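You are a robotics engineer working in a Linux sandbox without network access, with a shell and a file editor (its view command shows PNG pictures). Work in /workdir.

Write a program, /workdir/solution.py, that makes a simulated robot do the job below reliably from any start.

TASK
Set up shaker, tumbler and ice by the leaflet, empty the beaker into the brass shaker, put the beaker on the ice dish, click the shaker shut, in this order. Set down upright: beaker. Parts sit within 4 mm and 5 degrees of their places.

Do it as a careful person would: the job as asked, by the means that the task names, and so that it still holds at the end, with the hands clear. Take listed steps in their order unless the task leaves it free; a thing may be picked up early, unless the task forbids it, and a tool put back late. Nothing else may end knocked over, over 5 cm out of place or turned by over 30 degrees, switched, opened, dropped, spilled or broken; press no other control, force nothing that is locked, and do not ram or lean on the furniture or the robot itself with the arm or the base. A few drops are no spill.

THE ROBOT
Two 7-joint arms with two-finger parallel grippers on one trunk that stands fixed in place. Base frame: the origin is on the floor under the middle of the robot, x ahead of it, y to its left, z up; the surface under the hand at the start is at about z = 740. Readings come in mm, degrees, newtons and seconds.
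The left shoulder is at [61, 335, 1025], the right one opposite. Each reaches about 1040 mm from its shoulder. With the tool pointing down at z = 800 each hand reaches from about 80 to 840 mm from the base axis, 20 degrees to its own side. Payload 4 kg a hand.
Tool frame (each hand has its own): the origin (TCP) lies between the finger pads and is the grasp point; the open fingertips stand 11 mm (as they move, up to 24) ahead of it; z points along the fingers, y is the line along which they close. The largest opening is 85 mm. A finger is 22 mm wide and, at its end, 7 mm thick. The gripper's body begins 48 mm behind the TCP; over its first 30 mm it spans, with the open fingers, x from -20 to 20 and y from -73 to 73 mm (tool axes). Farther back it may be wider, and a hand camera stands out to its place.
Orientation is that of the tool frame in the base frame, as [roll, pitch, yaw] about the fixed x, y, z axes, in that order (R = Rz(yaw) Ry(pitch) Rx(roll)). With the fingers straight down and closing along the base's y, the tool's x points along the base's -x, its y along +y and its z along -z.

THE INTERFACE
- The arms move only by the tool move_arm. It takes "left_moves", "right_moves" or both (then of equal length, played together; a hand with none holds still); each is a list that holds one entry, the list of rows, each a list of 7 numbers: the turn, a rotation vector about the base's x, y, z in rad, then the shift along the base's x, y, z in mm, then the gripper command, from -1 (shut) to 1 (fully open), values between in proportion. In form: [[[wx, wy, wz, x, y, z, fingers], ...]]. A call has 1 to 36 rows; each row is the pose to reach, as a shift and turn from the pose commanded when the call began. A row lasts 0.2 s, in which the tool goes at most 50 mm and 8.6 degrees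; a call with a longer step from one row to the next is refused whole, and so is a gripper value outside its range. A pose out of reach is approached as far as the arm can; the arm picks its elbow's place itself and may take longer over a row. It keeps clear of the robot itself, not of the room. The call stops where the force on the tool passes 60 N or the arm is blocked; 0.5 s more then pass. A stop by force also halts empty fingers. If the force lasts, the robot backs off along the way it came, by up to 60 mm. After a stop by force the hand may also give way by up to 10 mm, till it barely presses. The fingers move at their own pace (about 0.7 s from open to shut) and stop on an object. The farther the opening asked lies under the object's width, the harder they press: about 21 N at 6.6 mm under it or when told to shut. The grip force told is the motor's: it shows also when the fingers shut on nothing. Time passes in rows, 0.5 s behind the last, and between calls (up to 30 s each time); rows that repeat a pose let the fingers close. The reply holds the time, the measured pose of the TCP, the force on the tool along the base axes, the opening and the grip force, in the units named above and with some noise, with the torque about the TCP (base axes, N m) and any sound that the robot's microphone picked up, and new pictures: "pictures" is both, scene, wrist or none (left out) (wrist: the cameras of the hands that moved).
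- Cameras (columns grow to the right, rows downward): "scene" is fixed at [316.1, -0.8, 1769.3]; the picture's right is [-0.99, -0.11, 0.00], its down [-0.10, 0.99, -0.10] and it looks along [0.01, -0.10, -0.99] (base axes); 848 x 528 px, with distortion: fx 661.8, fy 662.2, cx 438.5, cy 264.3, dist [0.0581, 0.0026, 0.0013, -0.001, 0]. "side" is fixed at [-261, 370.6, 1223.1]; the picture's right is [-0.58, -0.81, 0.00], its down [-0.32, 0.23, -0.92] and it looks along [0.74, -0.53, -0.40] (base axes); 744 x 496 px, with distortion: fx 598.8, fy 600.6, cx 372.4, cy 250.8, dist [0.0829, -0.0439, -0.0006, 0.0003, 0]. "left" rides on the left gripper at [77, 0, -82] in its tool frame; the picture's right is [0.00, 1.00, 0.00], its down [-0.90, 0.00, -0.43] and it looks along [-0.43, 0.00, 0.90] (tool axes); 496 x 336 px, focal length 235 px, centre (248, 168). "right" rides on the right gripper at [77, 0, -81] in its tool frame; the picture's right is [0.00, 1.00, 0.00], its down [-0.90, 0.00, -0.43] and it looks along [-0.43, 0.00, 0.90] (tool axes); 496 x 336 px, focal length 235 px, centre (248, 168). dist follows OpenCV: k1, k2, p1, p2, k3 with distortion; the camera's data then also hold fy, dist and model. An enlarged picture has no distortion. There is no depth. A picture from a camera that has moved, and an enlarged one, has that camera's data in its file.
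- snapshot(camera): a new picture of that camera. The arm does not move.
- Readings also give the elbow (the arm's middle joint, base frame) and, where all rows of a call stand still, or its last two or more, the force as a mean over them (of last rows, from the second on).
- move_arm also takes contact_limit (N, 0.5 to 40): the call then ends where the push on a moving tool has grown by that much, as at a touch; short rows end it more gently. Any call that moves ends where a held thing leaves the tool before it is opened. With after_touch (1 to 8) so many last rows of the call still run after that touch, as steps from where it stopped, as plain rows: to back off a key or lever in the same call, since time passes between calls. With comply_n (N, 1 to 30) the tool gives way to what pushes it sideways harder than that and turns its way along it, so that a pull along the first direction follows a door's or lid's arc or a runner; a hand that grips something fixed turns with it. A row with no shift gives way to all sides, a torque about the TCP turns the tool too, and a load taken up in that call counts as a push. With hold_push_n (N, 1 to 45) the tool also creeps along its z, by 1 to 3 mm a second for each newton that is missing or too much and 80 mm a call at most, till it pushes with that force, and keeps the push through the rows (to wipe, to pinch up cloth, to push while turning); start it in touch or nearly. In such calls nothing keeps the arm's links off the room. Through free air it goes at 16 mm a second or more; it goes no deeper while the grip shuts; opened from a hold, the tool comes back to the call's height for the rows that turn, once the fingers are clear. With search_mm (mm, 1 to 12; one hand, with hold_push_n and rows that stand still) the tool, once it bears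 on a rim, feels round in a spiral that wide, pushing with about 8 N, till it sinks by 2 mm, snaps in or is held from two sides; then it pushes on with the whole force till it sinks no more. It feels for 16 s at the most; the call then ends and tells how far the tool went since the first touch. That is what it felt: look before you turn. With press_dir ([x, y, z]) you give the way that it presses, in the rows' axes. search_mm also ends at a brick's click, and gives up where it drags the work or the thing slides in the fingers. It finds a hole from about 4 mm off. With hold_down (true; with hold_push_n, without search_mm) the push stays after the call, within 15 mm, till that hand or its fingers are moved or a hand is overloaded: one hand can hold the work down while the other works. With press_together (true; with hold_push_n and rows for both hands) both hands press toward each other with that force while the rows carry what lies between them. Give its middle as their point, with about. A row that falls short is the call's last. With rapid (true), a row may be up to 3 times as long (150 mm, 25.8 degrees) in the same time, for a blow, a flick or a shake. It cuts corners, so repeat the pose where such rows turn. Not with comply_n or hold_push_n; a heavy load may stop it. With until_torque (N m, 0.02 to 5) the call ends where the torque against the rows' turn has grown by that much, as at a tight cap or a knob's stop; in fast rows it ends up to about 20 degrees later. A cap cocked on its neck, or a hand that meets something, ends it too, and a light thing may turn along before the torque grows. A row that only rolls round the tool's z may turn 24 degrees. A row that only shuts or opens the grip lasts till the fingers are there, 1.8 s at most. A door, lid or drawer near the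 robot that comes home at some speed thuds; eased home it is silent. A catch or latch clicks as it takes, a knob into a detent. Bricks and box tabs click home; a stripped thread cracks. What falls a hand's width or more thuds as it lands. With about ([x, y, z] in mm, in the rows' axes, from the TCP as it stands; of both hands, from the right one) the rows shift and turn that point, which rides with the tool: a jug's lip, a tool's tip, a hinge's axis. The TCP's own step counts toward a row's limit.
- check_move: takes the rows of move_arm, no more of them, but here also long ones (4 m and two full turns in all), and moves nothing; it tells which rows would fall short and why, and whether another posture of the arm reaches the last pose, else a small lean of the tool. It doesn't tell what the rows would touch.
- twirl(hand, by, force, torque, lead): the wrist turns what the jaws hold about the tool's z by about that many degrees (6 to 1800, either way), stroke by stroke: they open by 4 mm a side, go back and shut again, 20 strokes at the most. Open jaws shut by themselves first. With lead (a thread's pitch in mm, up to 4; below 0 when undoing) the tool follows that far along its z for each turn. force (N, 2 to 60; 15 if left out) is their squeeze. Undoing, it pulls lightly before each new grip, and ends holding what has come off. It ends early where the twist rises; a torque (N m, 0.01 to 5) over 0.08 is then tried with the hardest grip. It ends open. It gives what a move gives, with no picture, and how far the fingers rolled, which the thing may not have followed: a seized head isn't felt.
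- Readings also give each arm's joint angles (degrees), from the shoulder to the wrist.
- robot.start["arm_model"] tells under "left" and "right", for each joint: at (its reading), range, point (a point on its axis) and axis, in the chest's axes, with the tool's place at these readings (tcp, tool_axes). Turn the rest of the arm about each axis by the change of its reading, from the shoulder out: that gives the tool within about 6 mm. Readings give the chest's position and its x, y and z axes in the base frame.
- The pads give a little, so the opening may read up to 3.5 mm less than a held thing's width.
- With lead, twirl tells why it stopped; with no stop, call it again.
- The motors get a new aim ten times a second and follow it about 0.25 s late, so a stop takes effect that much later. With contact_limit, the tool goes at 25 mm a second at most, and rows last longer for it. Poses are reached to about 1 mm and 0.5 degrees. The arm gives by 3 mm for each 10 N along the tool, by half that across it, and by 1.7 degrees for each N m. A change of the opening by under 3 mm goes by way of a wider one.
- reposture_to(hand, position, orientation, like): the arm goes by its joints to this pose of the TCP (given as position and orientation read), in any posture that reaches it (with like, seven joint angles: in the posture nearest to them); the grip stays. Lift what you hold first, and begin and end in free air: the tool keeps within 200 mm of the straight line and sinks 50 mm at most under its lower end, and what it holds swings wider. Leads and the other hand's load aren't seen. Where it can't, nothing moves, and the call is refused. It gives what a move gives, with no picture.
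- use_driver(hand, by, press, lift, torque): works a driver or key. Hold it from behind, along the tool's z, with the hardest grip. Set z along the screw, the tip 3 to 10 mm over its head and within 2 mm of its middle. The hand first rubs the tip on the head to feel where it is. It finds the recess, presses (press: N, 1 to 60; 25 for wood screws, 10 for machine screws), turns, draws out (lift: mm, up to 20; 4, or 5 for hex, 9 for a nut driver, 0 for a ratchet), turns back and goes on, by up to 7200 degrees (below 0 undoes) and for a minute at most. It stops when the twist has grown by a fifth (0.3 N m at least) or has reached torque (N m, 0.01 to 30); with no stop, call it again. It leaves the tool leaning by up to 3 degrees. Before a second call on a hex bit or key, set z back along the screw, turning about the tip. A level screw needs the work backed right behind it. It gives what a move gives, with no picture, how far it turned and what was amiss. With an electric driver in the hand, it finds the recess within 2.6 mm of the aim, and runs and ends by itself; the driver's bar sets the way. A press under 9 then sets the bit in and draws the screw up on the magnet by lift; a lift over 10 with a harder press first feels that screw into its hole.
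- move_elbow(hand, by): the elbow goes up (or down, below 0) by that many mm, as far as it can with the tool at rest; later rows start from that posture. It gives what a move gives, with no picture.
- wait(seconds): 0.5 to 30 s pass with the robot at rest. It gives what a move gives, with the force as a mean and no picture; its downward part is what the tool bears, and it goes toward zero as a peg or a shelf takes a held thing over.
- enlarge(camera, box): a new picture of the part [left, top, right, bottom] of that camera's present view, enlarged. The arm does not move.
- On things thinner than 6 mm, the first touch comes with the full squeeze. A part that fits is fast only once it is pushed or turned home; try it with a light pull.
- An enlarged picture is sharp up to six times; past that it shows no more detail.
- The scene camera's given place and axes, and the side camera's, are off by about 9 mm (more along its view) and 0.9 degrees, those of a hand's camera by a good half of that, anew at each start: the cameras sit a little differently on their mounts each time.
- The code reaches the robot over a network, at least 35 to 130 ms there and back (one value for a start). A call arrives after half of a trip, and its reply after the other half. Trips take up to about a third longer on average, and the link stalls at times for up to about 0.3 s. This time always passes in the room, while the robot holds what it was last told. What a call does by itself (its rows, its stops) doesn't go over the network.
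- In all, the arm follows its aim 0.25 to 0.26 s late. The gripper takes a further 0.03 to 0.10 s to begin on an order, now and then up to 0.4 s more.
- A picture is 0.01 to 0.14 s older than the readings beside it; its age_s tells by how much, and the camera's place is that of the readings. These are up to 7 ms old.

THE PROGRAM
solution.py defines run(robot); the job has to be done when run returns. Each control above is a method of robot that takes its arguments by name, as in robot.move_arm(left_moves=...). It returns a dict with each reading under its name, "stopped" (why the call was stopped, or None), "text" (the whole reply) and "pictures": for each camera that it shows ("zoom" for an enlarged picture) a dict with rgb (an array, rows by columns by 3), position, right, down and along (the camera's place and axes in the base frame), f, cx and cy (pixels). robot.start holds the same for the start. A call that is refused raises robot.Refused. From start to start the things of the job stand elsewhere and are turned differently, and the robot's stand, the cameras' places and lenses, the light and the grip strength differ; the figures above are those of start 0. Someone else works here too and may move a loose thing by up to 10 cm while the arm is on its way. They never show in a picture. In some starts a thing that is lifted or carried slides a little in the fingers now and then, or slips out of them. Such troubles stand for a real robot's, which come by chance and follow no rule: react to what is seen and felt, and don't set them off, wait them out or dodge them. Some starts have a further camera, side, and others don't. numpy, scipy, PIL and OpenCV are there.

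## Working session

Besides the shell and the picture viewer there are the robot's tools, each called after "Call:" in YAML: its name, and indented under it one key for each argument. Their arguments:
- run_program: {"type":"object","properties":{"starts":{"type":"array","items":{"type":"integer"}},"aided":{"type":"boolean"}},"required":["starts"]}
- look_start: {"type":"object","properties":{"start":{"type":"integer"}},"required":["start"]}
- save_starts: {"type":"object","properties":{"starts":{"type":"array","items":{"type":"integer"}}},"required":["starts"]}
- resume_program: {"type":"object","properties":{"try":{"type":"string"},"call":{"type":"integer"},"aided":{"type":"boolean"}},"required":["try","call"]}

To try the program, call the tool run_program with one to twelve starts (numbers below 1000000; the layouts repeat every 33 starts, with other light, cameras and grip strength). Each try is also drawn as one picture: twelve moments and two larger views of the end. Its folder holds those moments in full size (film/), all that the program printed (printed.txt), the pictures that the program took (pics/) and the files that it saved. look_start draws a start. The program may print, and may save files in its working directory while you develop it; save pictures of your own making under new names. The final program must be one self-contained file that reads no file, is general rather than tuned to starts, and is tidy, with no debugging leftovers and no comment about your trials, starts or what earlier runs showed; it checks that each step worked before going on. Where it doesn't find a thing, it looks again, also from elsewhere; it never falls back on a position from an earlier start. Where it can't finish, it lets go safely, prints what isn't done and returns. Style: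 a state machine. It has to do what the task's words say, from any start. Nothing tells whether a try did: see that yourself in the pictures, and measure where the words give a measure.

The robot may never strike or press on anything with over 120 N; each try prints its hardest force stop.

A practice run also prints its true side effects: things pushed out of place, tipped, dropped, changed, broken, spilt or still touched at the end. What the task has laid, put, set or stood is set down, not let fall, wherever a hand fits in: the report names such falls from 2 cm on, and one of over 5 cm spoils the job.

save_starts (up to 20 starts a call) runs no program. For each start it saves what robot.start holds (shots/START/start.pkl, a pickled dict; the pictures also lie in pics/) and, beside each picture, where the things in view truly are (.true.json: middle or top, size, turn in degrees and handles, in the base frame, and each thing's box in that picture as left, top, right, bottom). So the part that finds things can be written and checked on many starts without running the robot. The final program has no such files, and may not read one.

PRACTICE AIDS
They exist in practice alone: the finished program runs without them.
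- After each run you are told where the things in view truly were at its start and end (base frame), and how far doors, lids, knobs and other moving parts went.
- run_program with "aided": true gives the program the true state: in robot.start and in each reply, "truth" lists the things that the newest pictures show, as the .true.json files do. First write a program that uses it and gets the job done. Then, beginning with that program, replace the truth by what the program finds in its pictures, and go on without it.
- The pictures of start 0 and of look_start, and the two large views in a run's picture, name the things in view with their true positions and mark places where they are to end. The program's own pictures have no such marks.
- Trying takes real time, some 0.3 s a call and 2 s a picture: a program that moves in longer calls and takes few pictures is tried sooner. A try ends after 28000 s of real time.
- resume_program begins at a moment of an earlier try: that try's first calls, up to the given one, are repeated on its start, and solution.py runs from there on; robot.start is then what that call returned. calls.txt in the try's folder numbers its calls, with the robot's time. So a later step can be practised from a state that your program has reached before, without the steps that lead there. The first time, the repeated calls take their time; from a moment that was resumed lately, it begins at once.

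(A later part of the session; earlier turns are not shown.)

View /workdir/runs/011_start33/film.png

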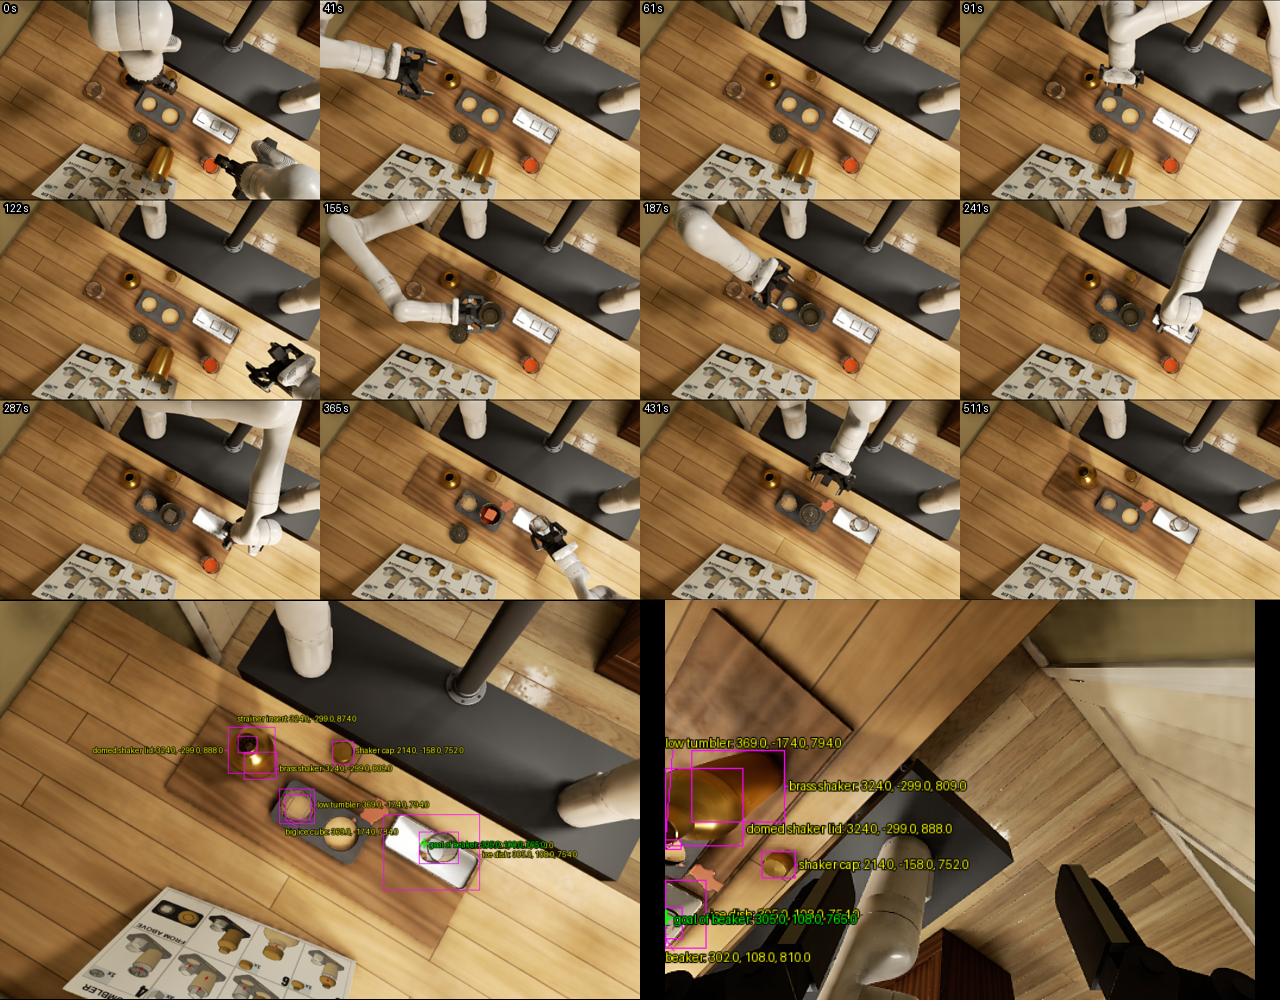

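```bash
cd /workdir && ls runs/011_start33/film runs/011_start9/film; ls runs/011_start9/pics | sed -n '1,8p'; python3 - <<'EOF'
import cv2,glob,numpy as np
o=[]
for r in ('011_start33','011_start9'):
    fs=sorted(glob.glob(f'runs/{r}/film/*'))
    for f in fs[8:11]:
        im=cv2.imread(f); o.append(cv2.resize(im,(600,int(600*im.shape[0]/im.shape[1]))))
h=min(i.shape[0] for i in o); o=[i[:h] for i in o]
cv2.imwrite('v/a.png',np.vstack([np.hstack(o[:3]),np.hstack(o[3:])]))
EOF
sed -n 196,212p runs/011_start9/calls.txt
```

```text
runs/011_start33/film:
00_0s.png
01_41s.png
02_61s.png
03_91s.png
04_122s.png
05_155s.png
06_187s.png
07_241s.png
08_287s.png
09_365s.png
10_431s.png
11_511s.png

runs/011_start9/film:
00_0s.png
01_40s.png
02_60s.png
03_87s.png
04_123s.png
05_160s.png
06_193s.png
07_244s.png
08_289s.png
09_360s.png
10_423s.png
11_509s.png
000_left.json
000_left.png
000_right.json
000_right.png
000_scene.json
000_scene.png
000_side.json
000_side.png
196 297.8 s move_arm
197 300.8 s move_arm
198 302.6 s move_arm
199 304.0 s move_arm
200 304.1 s enlarge
201 305.3 s check_move
202 305.5 s check_move
203 310.1 s move_arm
204 310.3 s enlarge
205 314.2 s move_arm
206 322.0 s move_arm
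207 328.7 s move_arm
208 334.9 s move_arm
209 335.1 s enlarge
210 335.4 s check_move
211 338.1 s move_arm
212 338.2 s enlarge
```

View /workdir/v/a.png

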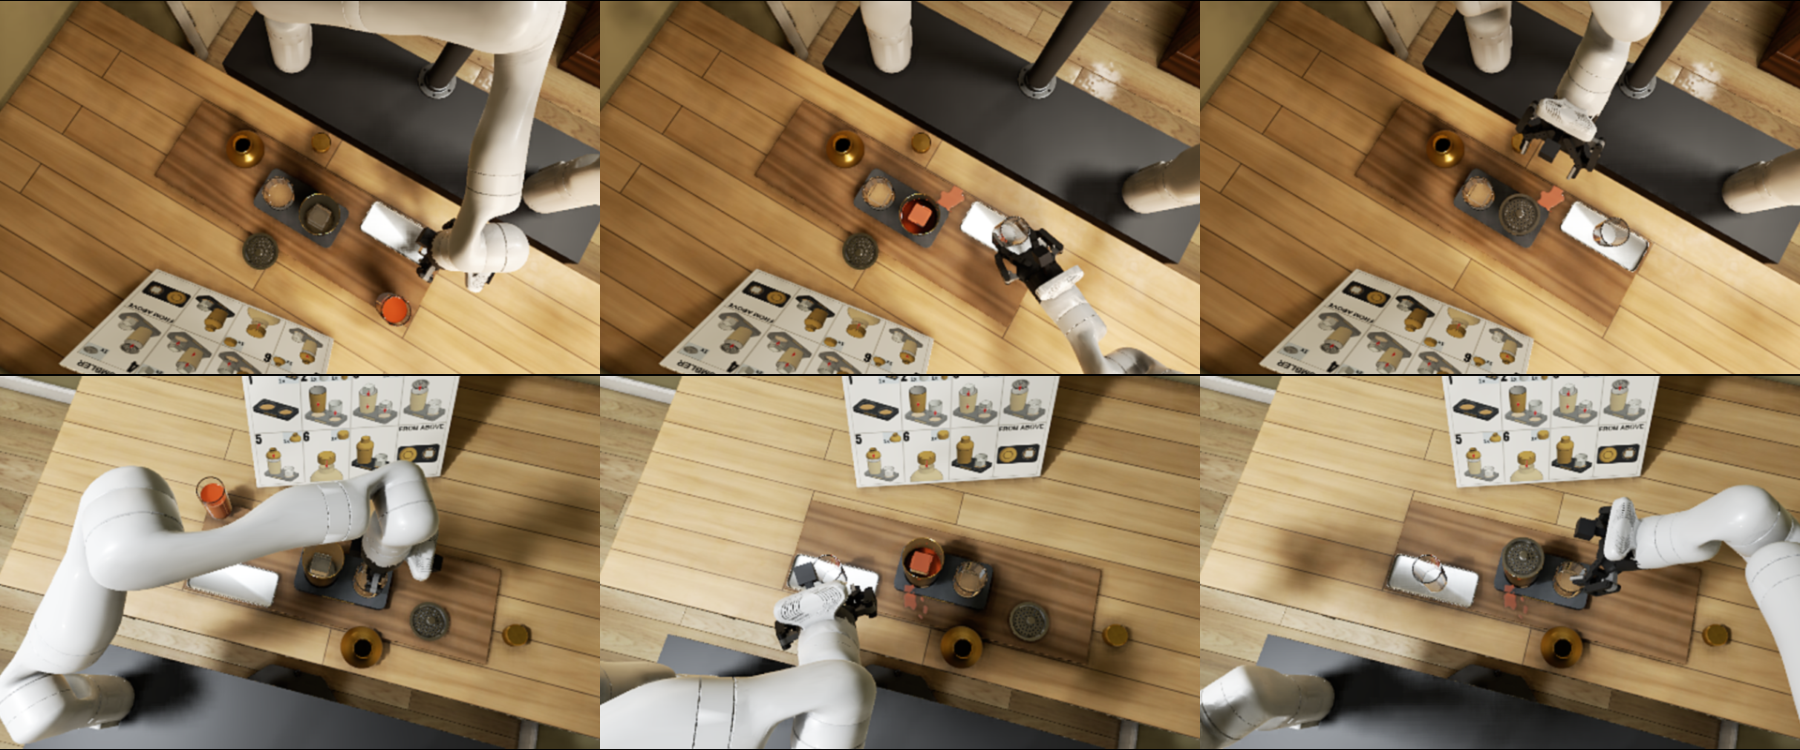

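```bash
cd /workdir && ls && cat build.sh && wc -l src/*.py dev/*.py
```

```text
build.sh
data
dev
dump.py
m.py
mont.py
pics
runs
shots
solution.py
src
start0
v
#!/bin/sh
cd /workdir; cat src/*.py > solution.py
if [ "$1" = dev ]; then cat dev/hook.py >> solution.py; fi
python3 -c "import ast;ast.parse(open('solution.py').read())" && wc -l solution.py
   118 src/00_head.py
   189 src/10_arm.py
   234 src/20_view.py
   276 src/30_shapes.py
   255 src/40_find.py
   152 src/50_plan.py
   227 src/60_hand.py
   368 src/70_job.py
    36 dev/base.py
    69 dev/hook.py
    48 dev/lib.py
    10 dev/show.py
    11 dev/t1.py
    13 dev/t10.py
    26 dev/t11.py
    13 dev/t12.py
     7 dev/t13.py
    30 dev/t2.py
     5 dev/t3.py
    15 dev/t4.py
    70 dev/t5.py
    25 dev/t6.py
    23 dev/t7.py
     7 dev/t8.py
    19 dev/t9.py
    11 dev/t_kin.py
    37 dev/x1.py
    21 dev/x2.py
    60 dev/x3.py
    41 dev/x4.py
    33 dev/xb.py
  2449 total

Beaker goal follows the dish (centre of its floor). Truth 'yaw' of a tilted shaker is not its axis azimuth. Shaker inside is dark grey.
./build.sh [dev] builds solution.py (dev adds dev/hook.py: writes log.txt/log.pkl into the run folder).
```

```bash
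cd /workdir && cat src/00_head.py src/10_arm.py
```

```text
"""Sets up a cocktail shaker by its leaflet, fills it from the beaker and clicks it shut.

Lengths are in mm, angles in degrees, forces in N; places are in the robot's base frame.
"""
from itertools import product

import cv2
import numpy as np
from scipy.spatial.transform import Rotation

UP = np.array([0.0, 0.0, 1.0])
HANDS = ("left", "right")
TABLE = 740.0
FULL_OPENING = 85.0


class Trouble(Exception):
    """A step did not work out."""


# ---------------------------------------------------------------- geometry

def unit(v):
    v = np.asarray(v, float)
    return v / np.maximum(np.linalg.norm(v, axis=-1, keepdims=True), 1e-12)


def level(azimuth):
    """The level unit vector at this azimuth."""
    a = np.radians(azimuth)
    return np.array([np.cos(a), np.sin(a), 0.0])


def azimuth_of(v):
    return float(np.degrees(np.arctan2(v[1], v[0])))


def angle_between(a, b):
    return float(np.degrees(np.arccos(np.clip(unit(a) @ unit(b), -1, 1))))


def wrap(angle, period=360.0):
    return (angle + period / 2) % period - period / 2


def turn(axis, angle):
    return Rotation.from_rotvec(unit(axis) * np.radians(angle)).as_matrix()


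def rotvec(R):
    return Rotation.from_matrix(R).as_rotvec()


def swing(a, b):
    """The least turn that takes direction a to direction b."""
    axis = np.cross(a, b)
    if np.linalg.norm(axis) < 1e-9:
        return np.eye(3) if np.dot(a, b) > 0 else turn(np.cross(a, [0.3, 0.5, 0.8]), 180)
    return turn(axis, angle_between(a, b))


class Pose:
    """A place p and an orientation R."""

    def __init__(self, p=(0, 0, 0), R=None):
        self.p = np.array(p, float)
        self.R = np.eye(3) if R is None else np.array(R, float)

    def __matmul__(self, other):
        return Pose(self.p + self.R @ other.p, self.R @ other.R)

    def __call__(self, points):
        return np.asarray(points, float) @ self.R.T + self.p

    def local(self, points):
        return (np.asarray(points, float) - self.p) @ self.R

    def inverse(self):
        return Pose(-self.R.T @ self.p, self.R.T)

    def shifted(self, by):
        return Pose(self.p + by, self.R)

    def at_height(self, z):
        return Pose([self.p[0], self.p[1], z], self.R)

    def turned(self, R, about):
        return Pose(about + R @ (self.p - about), R @ self.R)

    def towards(self, other, part):
        step = Rotation.from_rotvec(part * rotvec(other.R @ self.R.T)).as_matrix()
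        return Pose(self.p + part * (other.p - self.p), step @ self.R)

    def gap(self, other):
        """Distance and angle to the other pose."""
        angle = np.degrees(np.linalg.norm(rotvec(other.R @ self.R.T)))
        return float(np.linalg.norm(other.p - self.p)), float(angle)

    @property
    def axis(self):
        return self.R[:, 2]

    @property
    def tilt(self):
        return angle_between(self.axis, UP)

    @property
    def yaw(self):
        return azimuth_of(self.R[:, 0])


def tool_axes(heading, lean=0.0):
    """Fingers down with the camera on the heading's side; lean swings them out that way."""
    h, t = level(heading), np.radians(lean)
    x, z = h * np.cos(t) + UP * np.sin(t), h * np.sin(t) - UP * np.cos(t)
    return np.column_stack([x, np.cross(z, x), z])


# ---------------------------------------------------------------- the arms

class Kinematics:
    """One arm's joints, worked out for many postures at once."""

    EASY = np.array([0.0, 15.0, 0.0, 85.0, 0.0, 80.0, 0.0])

    def __init__(self, model, chest):
        self.at = np.array(model["at"], float)
        self.low, self.high = np.array(model["range"], float).T
        self.points = np.array(model["point"], float) + chest
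        self.axes = unit(model["axis"])
        self.tcp = np.array(model["tcp"], float) + chest
        self.tool = np.array(model["tool_axes"], float).T
        self.cross = np.array([np.cross(np.eye(3), a) for a in self.axes])
        self.shoulder = self.points[1]

    def forward(self, q):
        """Tool places, tool axes, joint points and joint axes."""
        d = np.radians(q - self.at)
        R, t = np.tile(np.eye(3), (len(q), 1, 1)), np.zeros((len(q), 3))
        points, axes = [], []
        for i, K in enumerate(self.cross):
            points.append(R @ self.points[i] + t)
            axes.append(R @ self.axes[i])
            s, c = np.sin(d[:, i, None, None]), np.cos(d[:, i, None, None])
            R = R @ (np.eye(3) + s * K + (1 - c) * (K @ K))
            t = points[-1] - R @ self.points[i]
        return R @ self.tcp + t, R @ self.tool, np.stack(points, 1), np.stack(axes, 1)

    def solve(self, q, p, R, rounds):
        """Postures near q for the tool poses (p, R), and by how much they miss."""
        middle, half = (self.high + self.low) / 2, (self.high - self.low) / 2
        for k in range(rounds + 1):
            tcp, tool, points, axes = self.forward(q)
            twist = Rotation.from_matrix(R @ tool.transpose(0, 2, 1)).as_rotvec()
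            error = np.hstack([(p - tcp) / 300, twist])
            if k == rounds:
                return q, 300 * np.linalg.norm(error, axis=1)
            lever = np.cross(axes, tcp[:, None] - points) / 300
            J = np.concatenate([lever, axes], 2).transpose(0, 2, 1)
            Jt = J.transpose(0, 2, 1)
            pull = -0.4 * ((q - middle) / half) ** 5
            pull[:, :3] += np.cross(axes[:, :3], points[:, 3:4] - points[:, :3])[:, :, 2] / 3000
            rest = error - (J @ pull[:, :, None])[:, :, 0]
            step = pull + (Jt @ np.linalg.solve(J @ Jt + 4e-4 * np.eye(6), rest[:, :, None]))[:, :, 0]
            step /= np.maximum(1, np.abs(step).max(1, keepdims=True) / 0.35)
            q = np.clip(q + np.degrees(step), self.low, self.high)

    def margin(self, q, miss):
        """Degrees left to the nearest joint's end; below zero where the pose is missed."""
        room = np.minimum(q - self.low, self.high - q)
        room[:, 3] = np.minimum(q[:, 3] - 14, 2 * (self.high[3] - q[:, 3]))
        room[:, 5] = np.minimum(room[:, 5], np.abs(q[:, 5]) + 3)
        return np.where(miss < 6, room.min(1), -miss)

    def follow(self, q, paths):
        """Runs along equally long lists of poses; gives last postures and least margins."""
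        q = np.broadcast_to(q, (len(paths), 7)).astype(float)
        least = np.full(len(paths), np.inf)
        p0, R0 = self.forward(q)[:2]
        for k in range(len(paths[0])):
            p1, R1 = np.array([a[k].p for a in paths]), np.array([a[k].R for a in paths])
            twist = Rotation.from_matrix(R1 @ R0.transpose(0, 2, 1)).as_rotvec()
            far = max(np.linalg.norm(p1 - p0, axis=1).max() / 80, np.linalg.norm(twist, axis=1).max() / 0.3)
            steps = int(far) + 1
            for part in np.arange(1, steps + 1) / steps:
                R = Rotation.from_rotvec(part * twist).as_matrix() @ R0
                q, miss = self.solve(q, p0 + part * (p1 - p0), R, 4)
                least = np.minimum(least, self.margin(q, miss))
            p0, R0 = p1, R1
        return q, least

    def easy_postures(self, poses):
        """For each pose the posture with the elbow up and the joints unwound, and its margin."""
        p, R = np.array([a.p for a in poses]), np.array([a.R for a in poses])
        q = np.tile(self.EASY, (len(poses), 1))
        out = p - 310 * R[:, :, 2] - self.shoulder
        q[:, 0] = np.clip(np.degrees(np.arctan2(out[:, 1], out[:, 0])), -110, 110) * self.axes[0, 2]
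        q, miss = self.solve(q, p, R, 30)
        return q, self.margin(q, miss)


class Arm:
    """Moves one arm through poses given in the base frame."""

    def __init__(self, link, side):
        self.link, self.side = link, side
        self.sign = 1 if side == "left" else -1
        start = link.robot.start
        self.kinematics = Kinematics(start["arm_model"][side], np.array(start["chest position"], float))
        self.aim = self.pose
        self.opening = FULL_OPENING

    def read(self, name):
        return np.array(self.link.reply[f"{self.side}_{name}"], float)

    @property
    def pose(self):
        R = Rotation.from_euler("xyz", self.read("orientation"), degrees=True).as_matrix()
        return Pose(self.read("position"), R)

    @property
    def joints(self):
        return self.read("joint angles")

    @property
    def width(self):
        return float(self.read("grip_width"))

    @property
    def force(self):
        return self.read("wrist_force")

    def outward(self, point):
        """The azimuth at which the point lies from the shoulder."""
        return azimuth_of(point - self.kinematics.shoulder)

    def allowing_for_sag(self, pose):
        """What to aim at so that the tool gets to the pose, going by how it misses its present aim."""
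        return Pose(pose.p + self.aim.p - self.pose.p, self.aim.R @ self.pose.R.T @ pose.R)

    def rows(self, poses):
        fingers = float(np.clip(2 * self.opening / FULL_OPENING - 1, -1, 1))
        rows = [[*map(float, rotvec(a.R @ self.aim.R.T)), *map(float, a.p - self.aim.p), fingers] for a in poses]
        return {f"{self.side}_moves": [rows]}

    def reaches(self, poses):
        """Whether the robot itself finds all these poses in reach, one after the other."""
        return "every row is in reach" in self.link.robot.check_move(**self.rows(poses))["text"]

    def play(self, poses, **options):
        """One call with a row for each pose; tells why it stopped, if it did."""
        stopped = self.link.call("move_arm", **self.rows(poses), **options)["stopped"]
        distance, angle = self.pose.gap(poses[-1])
        if "hold_push_n" not in options and (distance > 8 or angle > 4):
            stopped = stopped or "the arm fell short"
        self.aim = self.pose if stopped or "hold_push_n" in options else poses[-1]
        return stopped

    def move(self, *way, speed=220.0, spin=40.0, gently=False, rest=0, **options):
        """Goes along straight lines through the poses; gently, it eases in and out."""
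        corners = [self.aim, *way]
        gaps = np.array([a.gap(b) for a, b in zip(corners, corners[1:])])
        times = np.concatenate([[0], np.cumsum(np.maximum(gaps[:, 0] / speed, gaps[:, 1] / spin) + 1e-6)])
        count = int(np.ceil(times[-1] / 0.2)) + (3 if gently else 0)
        pace = np.ones(count)
        if gently:
            pace = np.minimum(1, np.minimum(np.arange(1, count + 1), np.arange(count, 0, -1)) / 4)
        poses = []
        for t in times[-1] * np.cumsum(pace) / pace.sum():
            k = min(np.searchsorted(times, t), len(way)) - 1
            poses.append(corners[k].towards(corners[k + 1], min(1, (t - times[k]) / (times[k + 1] - times[k]))))
        poses += [way[-1]] * rest
        for first in range(0, len(poses), 36):
            stopped = self.play(poses[first:first + 36], **options)
            if stopped:
                return stopped
        return None

    def set_fingers(self, opening):
        self.opening = opening
        self.play([self.aim])

    def reposture(self, pose, like):
        angles = Rotation.from_matrix(pose.R).as_euler("xyz", degrees=True)
        try:
            self.link.call("reposture_to", hand=self.side, position=pose.p.tolist(),
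                           orientation=angles.tolist(), like=[float(a) for a in like])
        except self.link.robot.Refused:
            return False
        self.aim = self.pose
        return self.pose.gap(pose)[0] < 10


class Link:
    """Calls the robot, keeps its newest readings and counts the clicks it hears."""

    def __init__(self, robot):
        self.robot, self.reply, self.clicks = robot, robot.start, 0

    def call(self, name, **arguments):
        reply = getattr(self.robot, name)(**arguments)
        self.reply = {**self.reply, **reply}
        sounds = [line for line in reply.get("text", "").splitlines() if "heard" in line]
        self.clicks += any("snap" in line or "click" in line for line in sounds)
        return reply
```

```bash
cd /workdir && cat src/20_view.py src/30_shapes.py
```

```text
# ---------------------------------------------------------------- pictures

class View:
    """A picture free of distortion, with its camera's data."""

    def __init__(self, picture, mount=None, hidden=None):
        self.rgb = picture["rgb"]
        self.f, self.centre = float(picture["f"]), np.array([picture["cx"], picture["cy"]], float) - 0.5
        axes = np.column_stack([picture[name] for name in ("right", "down", "along")])
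        self.told = Pose(picture["position"], Rotation.from_matrix(axes).as_matrix())
        self.mount = mount or Pose()
        self.hidden = hidden
        self._slopes = None

    @property
    def camera(self):
        return self.told @ self.mount

    def project(self, points):
        """Pixels and depths of the points."""
        q = self.camera.local(points)
        depth = np.maximum(q[..., 2], 1e-3)
        return self.centre + self.f * q[..., :2] / depth[..., None], depth

    def shows(self, pixels, border=3, masked=True):
        height, width = self.rgb.shape[:2]
        inside = (pixels > border).all(-1) & (pixels < (width - 1 - border, height - 1 - border)).all(-1)
        if masked and self.hidden is not None:
            at = np.where(inside[..., None], pixels, 0).astype(int)
            inside &= ~self.hidden[at[..., 1], at[..., 0]]
        return inside

    def colours(self, points):
        """Which of the points the picture shows, and the colours there."""
        pixels = self.project(points)[0]
        shown = self.shows(pixels)
        at = np.round(pixels[shown]).astype(int)
        return shown, self.rgb[at[:, 1], at[:, 0]].astype(float)

    @property
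    def slopes(self):
        """How colour changes at each pixel: the sums of dx dx, dx dy and dy dy."""
        if self._slopes is None:
            self._slopes = colour_slopes(self.rgb, 0.8)
        return self._slopes

    def plan(self, grid, z, image=None):
        """The picture as a map of the level plane at height z, and where that map is valid."""
        camera = self.camera
        K = np.array([[self.f, 0, self.centre[0]], [0, self.f, self.centre[1]], [0, 0, 1]])
        onto = np.column_stack([[grid.step, 0, 0], [0, grid.step, 0], np.append(grid.low, z) - camera.p])
        H = K @ camera.R.T @ onto
        free = np.ones(self.rgb.shape[:2], np.uint8) if self.hidden is None else (~self.hidden).astype(np.uint8)
        warped = cv2.warpPerspective(self.rgb if image is None else image, H, grid.size,
                                     flags=cv2.INTER_LINEAR | cv2.WARP_INVERSE_MAP, borderMode=cv2.BORDER_REPLICATE)
        valid = cv2.warpPerspective(free, H, grid.size, flags=cv2.INTER_NEAREST | cv2.WARP_INVERSE_MAP)
        ahead = H[2, 0] * np.arange(grid.size[0]) + H[2, 1] * np.arange(grid.size[1])[:, None] + H[2, 2] > 0
        return warped, (valid > 0) & ahead


class Grid:
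    """A level raster; its columns run along x and its rows along y."""

    def __init__(self, low, high, step):
        self.low, self.step = np.array(low[:2], float), step
        self.size = tuple(int(n) + 1 for n in (np.array(high[:2]) - self.low) / step)

    def place(self, row, column, z):
        return np.array([*(self.low + self.step * np.array([column, row])), z])

    def points(self, z):
        rows, columns = np.mgrid[:self.size[1], :self.size[0]] * self.step
        return np.dstack([columns + self.low[0], rows + self.low[1], np.full(rows.shape, z)])


def colour_slopes(rgb, blur):
    image = cv2.GaussianBlur(np.log(rgb.astype(np.float32) + 25), (0, 0), blur)
    dx, dy = (cv2.Scharr(image, -1, *order, scale=1 / 32) for order in ((1, 0), (0, 1)))
    ones = np.ones((1, 3), np.float32)
    return cv2.merge([cv2.transform(a * b, ones) for a, b in ((dx, dx), (dx, dy), (dy, dy))])


def edge_strength(slopes, nx, ny):
    """How much more the colour changes across the direction (nx, ny) than along it."""
    xx, xy, yy = slopes[..., 0], slopes[..., 1], slopes[..., 2]
    across = np.maximum(nx * nx * xx + 2 * nx * ny * xy + ny * ny * yy, 0)
    return np.sqrt(across) - np.sqrt(np.maximum(xx + yy - across, 0))


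def warmth(rgb):
    """Near 0 for grey things and larger for wood and brass."""
    rgb = np.asarray(rgb, np.float32)
    return (rgb[..., 0] - rgb[..., 2]) / (rgb[..., 0] + rgb[..., 2] + 20)


def brassiness(rgb):
    """From 0 for wood and grey things to 1 for brass."""
    rgb = np.asarray(rgb, np.float32)
    yellow = (rgb[..., 1] - rgb[..., 2]) / (rgb[..., 1] + rgb[..., 2] + 12)
    return np.clip((yellow - 0.31) / 0.15, 0, 1)


def redness(rgb):
    """Larger for the drink than for anything else."""
    rgb = np.asarray(rgb, np.float32)
    return (rgb[..., 0] + rgb[..., 2] - 2 * rgb[..., 1]) / (rgb.sum(-1) + 40)


def peaks(score, count, apart):
    """The highest cells of a map, each some cells apart from the others."""
    score, found = score.copy(), []
    for _ in range(count):
        row, column = np.unravel_index(np.argmax(score), score.shape)
        found.append((float(score[row, column]), row, column))
        score[max(0, row - apart):row + apart + 1, max(0, column - apart):column + apart + 1] = -np.inf
    return found


# ---------------------------------------------------------------- fitting outlines to edges

class Edges:
    """The picture edges that lie near a shape's outline, as distances in mm across it."""

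    KEPT = 5

    def __init__(self, shape, pose, views, reach, others=()):
        parts = [self.search(shape, pose, view, k, reach, others) for k, view in enumerate(views)]
        parts = [part for part in parts if part]
        self.count = sum(len(part[0]) for part in parts)
        if parts:
            self.points, self.normals, self.offsets, self.strengths, self.grain, self.view = (
                np.concatenate(a) for a in zip(*parts))

    def search(self, shape, pose, view, number, reach, others):
        camera = view.camera
        pixel, depth = view.project(pose(shape.middle))
        if not view.shows(pixel, -view.f * (shape.radius + shape.height) / depth, masked=False):
            return None
        points, tangents = shape.outline(pose.local(camera.p))
        points, tangents = pose(points), tangents @ pose.R.T
        pixels, depth = view.project(points)
        keep = view.shows(pixels) & (depth > 30)
        for other in others:
            keep[keep] = ~other.hides(points[keep], camera.p)
        if keep.sum() < 4:
            return None
        points, tangents, pixels, depth = (a[keep] for a in (points, tangents, pixels, depth))
        normals = unit(np.cross(points - camera.p, tangents))
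        flat = (normals @ camera.R)[:, :2]
        grain = depth / view.f * np.linalg.norm(flat, axis=1)
        flat = unit(flat).astype(np.float32)
        span = int(np.clip(reach / np.median(grain), 3, 150)) + 1
        path = pixels[:, None] + np.arange(-span, span + 1)[:, None] * flat[:, None]
        slopes = cv2.remap(view.slopes, path.astype(np.float32), None, cv2.INTER_LINEAR)
        strength = np.maximum(edge_strength(slopes, flat[:, :1], flat[:, 1:]), 0) * view.shows(path, 1)
        before, here, after = strength[:, :-2], strength[:, 1:-1], strength[:, 2:]
        tops = np.where((here > before) & (here >= after), here, 0)
        where = np.arange(1 - span, span) + 0.5 * (before - after) / np.minimum(before - 2 * here + after, -1e-9)
        best = np.argsort(-tops / (1 + (where / span) ** 2), axis=1)[:, :self.KEPT]
        tops, where = np.take_along_axis(tops, best, 1), np.take_along_axis(where, best, 1)
        offsets = np.where(tops > 0, where, 1e3) * grain[:, None]
        strengths = tops ** 2 / (tops ** 2 + shape.contrast ** 2)
        return points, normals, offsets, strengths, grain, np.full(len(points), number)

    def levers(self, about):
        """How far a shift and a turn about that point carry each point across the outline."""
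        return np.hstack([self.normals, np.cross(self.points - about, self.normals)])

    def match(self, moved, slack):
        width = np.hypot(slack, 0.7 * self.grain)
        return self.strengths * np.exp(-0.5 * ((self.offsets - moved[..., None]) / width[:, None]) ** 2), width

    def settle(self, levers, starts, stiffness, slacks, rest=0.0):
        """From each start, the small move that lays the outline best onto edges; gives the best one."""
        moves = np.array(starts, float)
        for slack in slacks:
            for _ in range(3):
                fit, width = self.match(moves @ levers.T, slack)
                total = fit.sum(2)
                goal = (fit * self.offsets).sum(2) / (total + 1e-9)
                weighted = (total / (total + 0.15) / width ** 2)[:, :, None] * levers
                moves = np.linalg.solve(levers.T @ weighted + np.diag(stiffness),
                                        ((goal[:, None] @ weighted)[:, 0] + stiffness * rest)[..., None])[..., 0]
        merit = self.match(moves @ levers.T, slacks[-1])[0].max(2).sum(1)
        return moves[np.argmax(merit - 0.1 * (moves - rest) ** 2 @ stiffness)]

    def score(self, doubt=0.0):
        """From 0 to 1, how well edges lie on the points; doubt counts as so many points with no edge."""
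        if not self.count:
            return 0.0
        return float(self.match(np.zeros(self.count), 0.4)[0].max(1).sum() / (self.count + doubt))


def fit_pose(shape, pose, views, reach, others=(), freedom=None):
    """Fits a pose that is off by up to reach; gives it with the share of its outline that is seen.

    freedom holds how far the pose is expected to shift along, and turn about, the base's axes.
    """
    freedom = np.array(freedom if freedom is not None else [30, 30, 30, 30, 30, 30], float)
    freedom[3:] = np.radians(freedom[3:])
    spread = np.minimum(freedom, 0.5 * reach / np.array([1, 1, 1] + [1.5 * shape.radius] * 3))
    starts = np.vstack([np.zeros(6), np.random.default_rng(0).normal(size=(11, 6)) * spread])
    done = np.zeros(6)
    for width, slacks in ((1.5 * reach, (reach / 3, reach / 6)), (reach / 2 + 1, (reach / 6, 0.7)), (2, (0.5, 0.3))):
        edges = Edges(shape, pose, views, width, others)
        if edges.count < 12:
            return pose, 0.0
        middle = pose(shape.middle)
        move = edges.settle(edges.levers(middle), starts, 1 / freedom ** 2, slacks, -done)
        pose = pose.turned(Rotation.from_rotvec(move[3:]).as_matrix(), middle).shifted(move[:3])
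        done, starts = done + move, np.zeros((1, 6))
    return pose, Edges(shape, pose, views, 2, others).score(0.4 * min(shape.radius, 45) * len(views) ** 0.5)


def fit_mount(shape, pose, views):
    """Corrects the mount that the views share, by a thing that stands level; gives its pose and fit."""
    mount = views[0].mount
    stiffness = 1 / np.array([20, 20, 1e-3, 1e-5, 1e-5, 0.2, 6, 6, 6, 0.012, 0.012, 0.012]) ** 2
    for reach, slacks in ((12, (5, 3, 2)), (5, (2, 1, 0.6)), (2, (0.5, 0.3)), (1.5, (0.3, 0.15))):
        edges = Edges(shape, pose, views, reach)
        if edges.count < 60:
            return pose, 0.0
        by_camera = np.zeros((edges.count, 6))
        for k, view in enumerate(views):
            levers = -edges.levers(view.camera.p)[edges.view == k]
            by_camera[edges.view == k] = np.hstack([levers[:, :3] @ view.camera.R, levers[:, 3:] @ view.camera.R])
        rest = np.concatenate([np.zeros(6), -mount.p, -rotvec(mount.R)])
        move = edges.settle(np.hstack([edges.levers(pose.p), by_camera]), np.zeros((1, 12)), stiffness, slacks, rest)
        pose = pose.turned(Rotation.from_rotvec(move[3:6]).as_matrix(), pose.p).shifted(move[:3])
        moved = mount @ Pose(move[6:9], Rotation.from_rotvec(move[9:]).as_matrix())
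        mount.p, mount.R = moved.p, moved.R
    return pose, Edges(shape, pose, views, 2).score()


# ---------------------------------------------------------------- shapes
# A shape's origin is the middle of its foot. Its outline, as seen from an eye in its own frame,
# is a set of points with their tangents; its distance is below zero inside it.

def circle(radius, z, count=None, x=0.0):
    count = count or int(max(16, radius * 1.5))
    a = (np.arange(count) + 0.5) * 2 * np.pi / count
    return (np.column_stack([x + radius * np.cos(a), radius * np.sin(a), np.full(count, z)]),
            np.column_stack([-np.sin(a), np.cos(a), np.zeros(count)]))


def stroke(start, end, spacing=4.0):
    start, end = np.array(start, float), np.array(end, float)
    count = int(np.linalg.norm(end - start) / spacing) + 2
    return np.linspace(start, end, count), np.tile(unit(end - start), (count, 1))


def joined(lines):
    return np.vstack([line[0] for line in lines]), np.vstack([line[1] for line in lines])


def only(line, keep):
    return line[0][keep], line[1][keep]


def oblong(half_x, half_y, corner, z):
    """A level rounded oblong, run anticlockwise."""
    x, y = half_x - corner, half_y - corner
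    points, tangents = circle(corner, z, 12)
    corners = (points + np.sign(points) * [x, y, 0], tangents)
    return joined([corners, stroke([half_x, -y, z], [half_x, y, z]), stroke([x, half_y, z], [-x, half_y, z]),
                   stroke([-half_x, y, z], [-half_x, -y, z]), stroke([-x, -half_y, z], [x, -half_y, z])])


def facing(line, eye):
    """How far the eye stands on the outer side of each point of a level, anticlockwise line."""
    return ((eye - line[0]) * np.cross(line[1], UP)).sum(1)


class Block:
    """A shape that fills a box."""

    contrast = 0.04
    clear = False

    def __init__(self, length, width, height):
        self.half = np.array([length, width, height]) / 2
        self.height, self.middle = height, UP * height / 2
        self.radius = float(np.hypot(length, width) / 2)

    def distance(self, points):
        out = np.abs(points - self.middle) - self.half
        return np.linalg.norm(np.maximum(out, 0), axis=-1) + np.minimum(out.max(-1), 0)

    def top(self, points):
        """The height of its upper face at the points' x and y."""
        return np.where((np.abs(points[..., :2]) < self.half[:2]).all(-1), self.height, -1e3)

    def skin(self):
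        """Points on its surface, the lowest first."""
        return self.middle + self.half * [(x, y, z) for z in (-1, 0, 1) for x in (-1, 0, 1) for y in (-1, 0, 1)]


class Stand(Block):
    """The slate stand; its wells are given by their place along it and their radius."""

    WELLS = {"shaker": (48.0, 36.0), "tumbler": (-54.0, 31.8)}
    FLOOR = 7.8

    def outline(self, eye):
        rim = oblong(100, 50, 13, 18.5)
        lines = [only(rim, facing(rim, eye) < 0)]
        for x, radius in self.WELLS.values():
            lip, floor = circle(radius + 0.7, 18.3, x=x), circle(radius, self.FLOOR - 0.3, x=x)
            lines += [only(lip, facing(lip, eye) > 0.08 * eye[2]), only(floor, facing(floor, eye) < -0.05 * eye[2])]
        return joined(lines)


class Dish(Block):
    FLOOR = 4.0

    def outline(self, eye):
        return oblong(94.5, 38.5, 14, 8)

    def top(self, points):
        return np.where((np.abs(points[..., :2]) < self.half[:2] - 4).all(-1), self.FLOOR, super().top(points))


class Cube(Block):
    contrast = 0.02
    clear = True

    def outline(self, eye):
        seen, lines = eye - self.middle, []
        for along, a, b in ((0, 1, 2), (1, 2, 0), (2, 0, 1)):
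            for sa, sb in ((1, 1), (1, -1), (-1, 1), (-1, -1)):
                if sa * seen[a] > 18.5 or sb * seen[b] > 18.5:
                    mid = self.middle + 17.7 * (sa * np.eye(3)[a] + sb * np.eye(3)[b])
                    lines.append(stroke(mid - 14 * np.eye(3)[along], mid + 14 * np.eye(3)[along], 3))
        return joined(lines) if lines else (np.zeros((0, 3)), np.zeros((0, 3)))


class Leaflet:
    """The card on its easel; its origin is the middle of its lower edge, and it leans back along x."""

    contrast, clear, radius, height = 0.04, False, 290.0, 265.0
    SLOPE = np.array([153.0, 0.0, 265.0])
    middle = SLOPE / 4

    def outline(self, eye):
        side = np.array([0, 210.0, 0])
        return joined([stroke(-side, side, 6)] + [stroke(s * side, s * side + self.SLOPE / 2, 6) for s in (1, -1)])

    def distance(self, points):
        x, y, z = np.moveaxis(points, -1, 0)
        out = np.stack([points @ unit([-self.SLOPE[2], 0, self.SLOPE[0]]), np.abs(y) - 210, z - 265, x - 200], -1)
        return np.linalg.norm(np.maximum(out, 0), axis=-1) + np.minimum(out.max(-1), 0)


class Round:
    """A body of revolution, by its profile of (radius, height) and the rings that show as edges."""

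    def __init__(self, profile, rings, clear=False):
        self.profile, self.rings, self.clear = np.array(profile, float), rings, clear
        self.contrast = 0.03 if clear else 0.04
        self.radius, self.height = self.profile.max(0)
        self.middle = UP * self.height / 2
        steps = np.diff(self.profile, axis=0)
        self.normals = np.vstack([[0, -1], unit(np.column_stack([steps[:, 1], -steps[:, 0]])), [0, 1]])

    def radius_at(self, z):
        return np.interp(z, self.profile[:, 1], self.profile[:, 0])

    def skin(self):
        """Points on its surface, the lowest first."""
        heights = np.union1d(self.profile[:, 1], np.arange(0, self.height, 12))
        return np.vstack([circle(self.radius_at(z), z, 16)[0] for z in heights])

    def near_side(self, eye):
        """Points on that part of its outer wall which the eye sees."""
        points = []
        for a, b, normal in zip(self.profile, self.profile[1:], self.normals[1:]):
            for radius, z in np.linspace(a, b, int(np.linalg.norm(b - a) / 6) + 2)[1:-1]:
                ring = circle(radius, z, 16)
                square = facing(ring, eye) * normal[0] + (eye[2] - z) * normal[1]
                points.append(ring[0][square > 0.15 * np.linalg.norm(eye)])
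        return np.vstack(points)

    def outline(self, eye):
        lines = [circle(*ring) for ring in self.rings]
        for k, corner in enumerate(self.profile):
            if tuple(corner) not in self.rings:
                ring = circle(*corner)
                out, up = facing(ring, eye), eye[2] - corner[1]
                below, above = (out * n[0] + up * n[1] for n in self.normals[k:k + 2])
                lines.append(only(ring, below * above < 0))
        for a, b, normal in zip(self.profile, self.profile[1:], self.normals[1:]):
            if normal[0] > 0.3 and b[1] - a[1] > 4:
                cosine = (a[0] - normal[1] / normal[0] * (eye[2] - a[1])) / max(np.hypot(*eye[:2]), 1e-6)
                for side in (1, -1) if abs(cosine) < 0.95 else ():
                    out = level(azimuth_of(eye) + side * np.degrees(np.arccos(cosine)))
                    line = stroke(a[0] * out + a[1] * UP, b[0] * out + b[1] * UP)
                    lines.append(only(line, slice(1, -1)))
        points, tangents = joined(lines)
        ray = points[:, None] + np.geomspace(1.5, 110, 16)[:, None] * unit(eye - points)[:, None]
        z = ray[..., 2]
        inside = (np.hypot(ray[..., 0], ray[..., 1]) < self.radius_at(z) - 0.5) & (z > 0.2) & (z < self.height - 0.2)
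        return only((points, tangents), ~inside.any(1))

    def distance(self, points):
        r, z = np.hypot(points[..., 0], points[..., 1]), points[..., 2]
        corners = np.vstack([[0, 0], self.profile, [0, self.height]])
        here, least = np.stack([r, z], -1), np.inf
        for a, b in zip(corners, corners[1:]):
            part = np.clip((here - a) @ (b - a) / ((b - a) @ (b - a)), 0, 1)
            least = np.minimum(least, np.linalg.norm(here - a - part[..., None] * (b - a), axis=-1))
        return np.where((r < self.radius_at(z)) & (z > 0) & (z < self.height), -least, least)


SHAPES = {
    "unseen": Block(1100, 800, 140),
    "board": Block(660, 210, 10),
    "stand": Stand(200, 100, 20),
    "dish": Dish(190, 78, 9),
    "cube": Cube(37, 37, 37),
    "leaflet": Leaflet(),
    "shaker": Round([(33.0, 0), (34.2, 3), (41, 118)], [(41, 118), (39.3, 118)]),
    "tumbler": Round([(30, 0), (33, 71)], [(33, 71), (30.7, 71)], clear=True),
    "beaker": Round([(26, 0), (29, 111)], [(29, 111), (26.7, 111)], clear=True),
    "strainer": Round([(36, 0), (37.5, 7), (41, 7.5), (41, 8.7), (5, 8.8), (5, 14), (8, 14.5), (8, 26), (6.5, 27)],
                      [(41, 8.7), (35.5, 8.7), (8, 26)]),
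    "lid": Round([(43.8, 0), (44.3, 11.5), (41, 20.5), (33, 31.5), (20, 41), (20, 58)], [(20, 58), (18.3, 58)]),
    "cap": Round([(23.2, 0), (23.2, 20.3), (20.3, 24), (1, 24.01)], [(23.2, 20.3), (20.3, 24)]),
}


class Thing:
    """Something on the table, where it was last seen."""

    def __init__(self, kind, pose, score=1.0):
        self.kind, self.shape, self.pose, self.score = kind, SHAPES[kind], pose, score
        self.size = float(np.hypot(self.shape.radius, self.shape.height / 2))

    @property
    def centre(self):
        return self.pose(self.shape.middle)

    def distance(self, points):
        return self.shape.distance(self.pose.local(points))

    def top(self, points):
        """The height of its upper face over or under the points."""
        local = self.pose.local(points)
        return self.pose(np.column_stack([local[:, :2], self.shape.top(local)]))[:, 2]

    def hides(self, points, eye):
        """Which of the points it keeps the eye from seeing."""
        rays = unit(eye - points)
        nearest = ((self.centre - points) * rays).sum(1)
        hidden = np.linalg.norm(points + np.maximum(nearest, 0)[:, None] * rays - self.centre, axis=1) < self.size
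        if hidden.any():
            along = np.maximum(nearest[hidden, None] + np.linspace(-self.size, self.size, 11), 3)
            probes = points[hidden, None] + along[..., None] * rays[hidden, None]
            hidden[hidden] = (self.distance(probes) < -0.5).any(1)
        return hidden


# ---------------------------------------------------------------- the hand's shape, in the tool frame

CAMERA_PLACE = np.array([77.0, 0.0, -82.0])


def fingertip(opening):
    """How far the fingertips stand ahead of the TCP."""
    return float(np.sqrt(57 ** 2 - (opening / 2 - 6.2) ** 2) - 33)


def finger_parts(opening):
    """Pad, backing, joint and links of a finger on the +y side: a half width in x and corners (y, z)."""
    y, z = opening / 2, fingertip(opening)
    knuckle = np.array([np.interp(opening, [0, 37, 85], [58, 68, 73]), np.interp(opening, [0, 37, 85], [-68, -76, -90])])
    return [(11, [(y, z), (y + 7, z), (y + 7, z - 40), (y, z - 40)]),
            (11, [(y + 7, z - 6), (y + 13.5, z - 7), (y + 13.5, z - 39), (y + 7, z - 39)]),
            (13.5, [(y + 13.5, z - 39), (y + 30, z - 46), (y + 31, z - 55), (y + 13.5, z - 56)]),
            (13.5, [(y + 31, z - 50), tuple(knuckle), tuple(knuckle - [13, 4]), (y + 18, z - 56)]),
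            (19.5, [(y + 1, z - 43), (y + 13, z - 41), (19, -85), (7, -85)]),
            (20, [(0, -55), (24, -55), (38, -85), (0, -85)])]


def finger_mask(view, tool, opening, margin):
    """The pixels of a hand's view that its own fingers cover."""
    mask = np.zeros(view.rgb.shape[:2], np.uint8)
    for half, corners in finger_parts(opening):
        for side in (1, -1):
            points = np.array([[x, side * (y + dy), z + dz] for y, z in corners for x in (-half - margin, half + margin)
                               for dy in (-margin, margin) for dz in (-margin, margin)])
            pixels, depth = view.project(tool(points))
            pixels = np.clip(pixels[depth > 5], -2e4, 2e4).astype(np.int32)
            cv2.fillConvexPoly(mask, cv2.convexHull(pixels), 1)
    return mask > 0


def hand_body(opening):
    """Balls that fill the hand and the wrist, as centres and radii."""
    balls = []
    for half, corners in finger_parts(opening):
        for a, b in zip(corners, corners[1:] + corners[:1]):
            for y, z in np.linspace(a, b, int(np.hypot(a[0] - b[0], a[1] - b[1]) / 9) + 1, endpoint=False):
                balls += [(x, side * y, z, 0) for x in (-half, 0, half) for side in (1, -1)]
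    balls += [(0, 0, -112, 40), (0, 0, -145, 45), (0, 0, -185, 47), (0, 0, -230, 47), (0, 0, -275, 50), (0, 0, -315, 55)]
    balls += [(82 + x, y, -93 + x / 2, 18) for x in (-12, 12) for y in (-12, 12)] + [(55, 0, -125, 18)]
    balls += [(60, y, -185, 28) for y in (-25, 0, 25)] + [(-45, 0, -150, 28)]
    balls = np.array(balls, float)
    return balls[:, :3], balls[:, 3]
```

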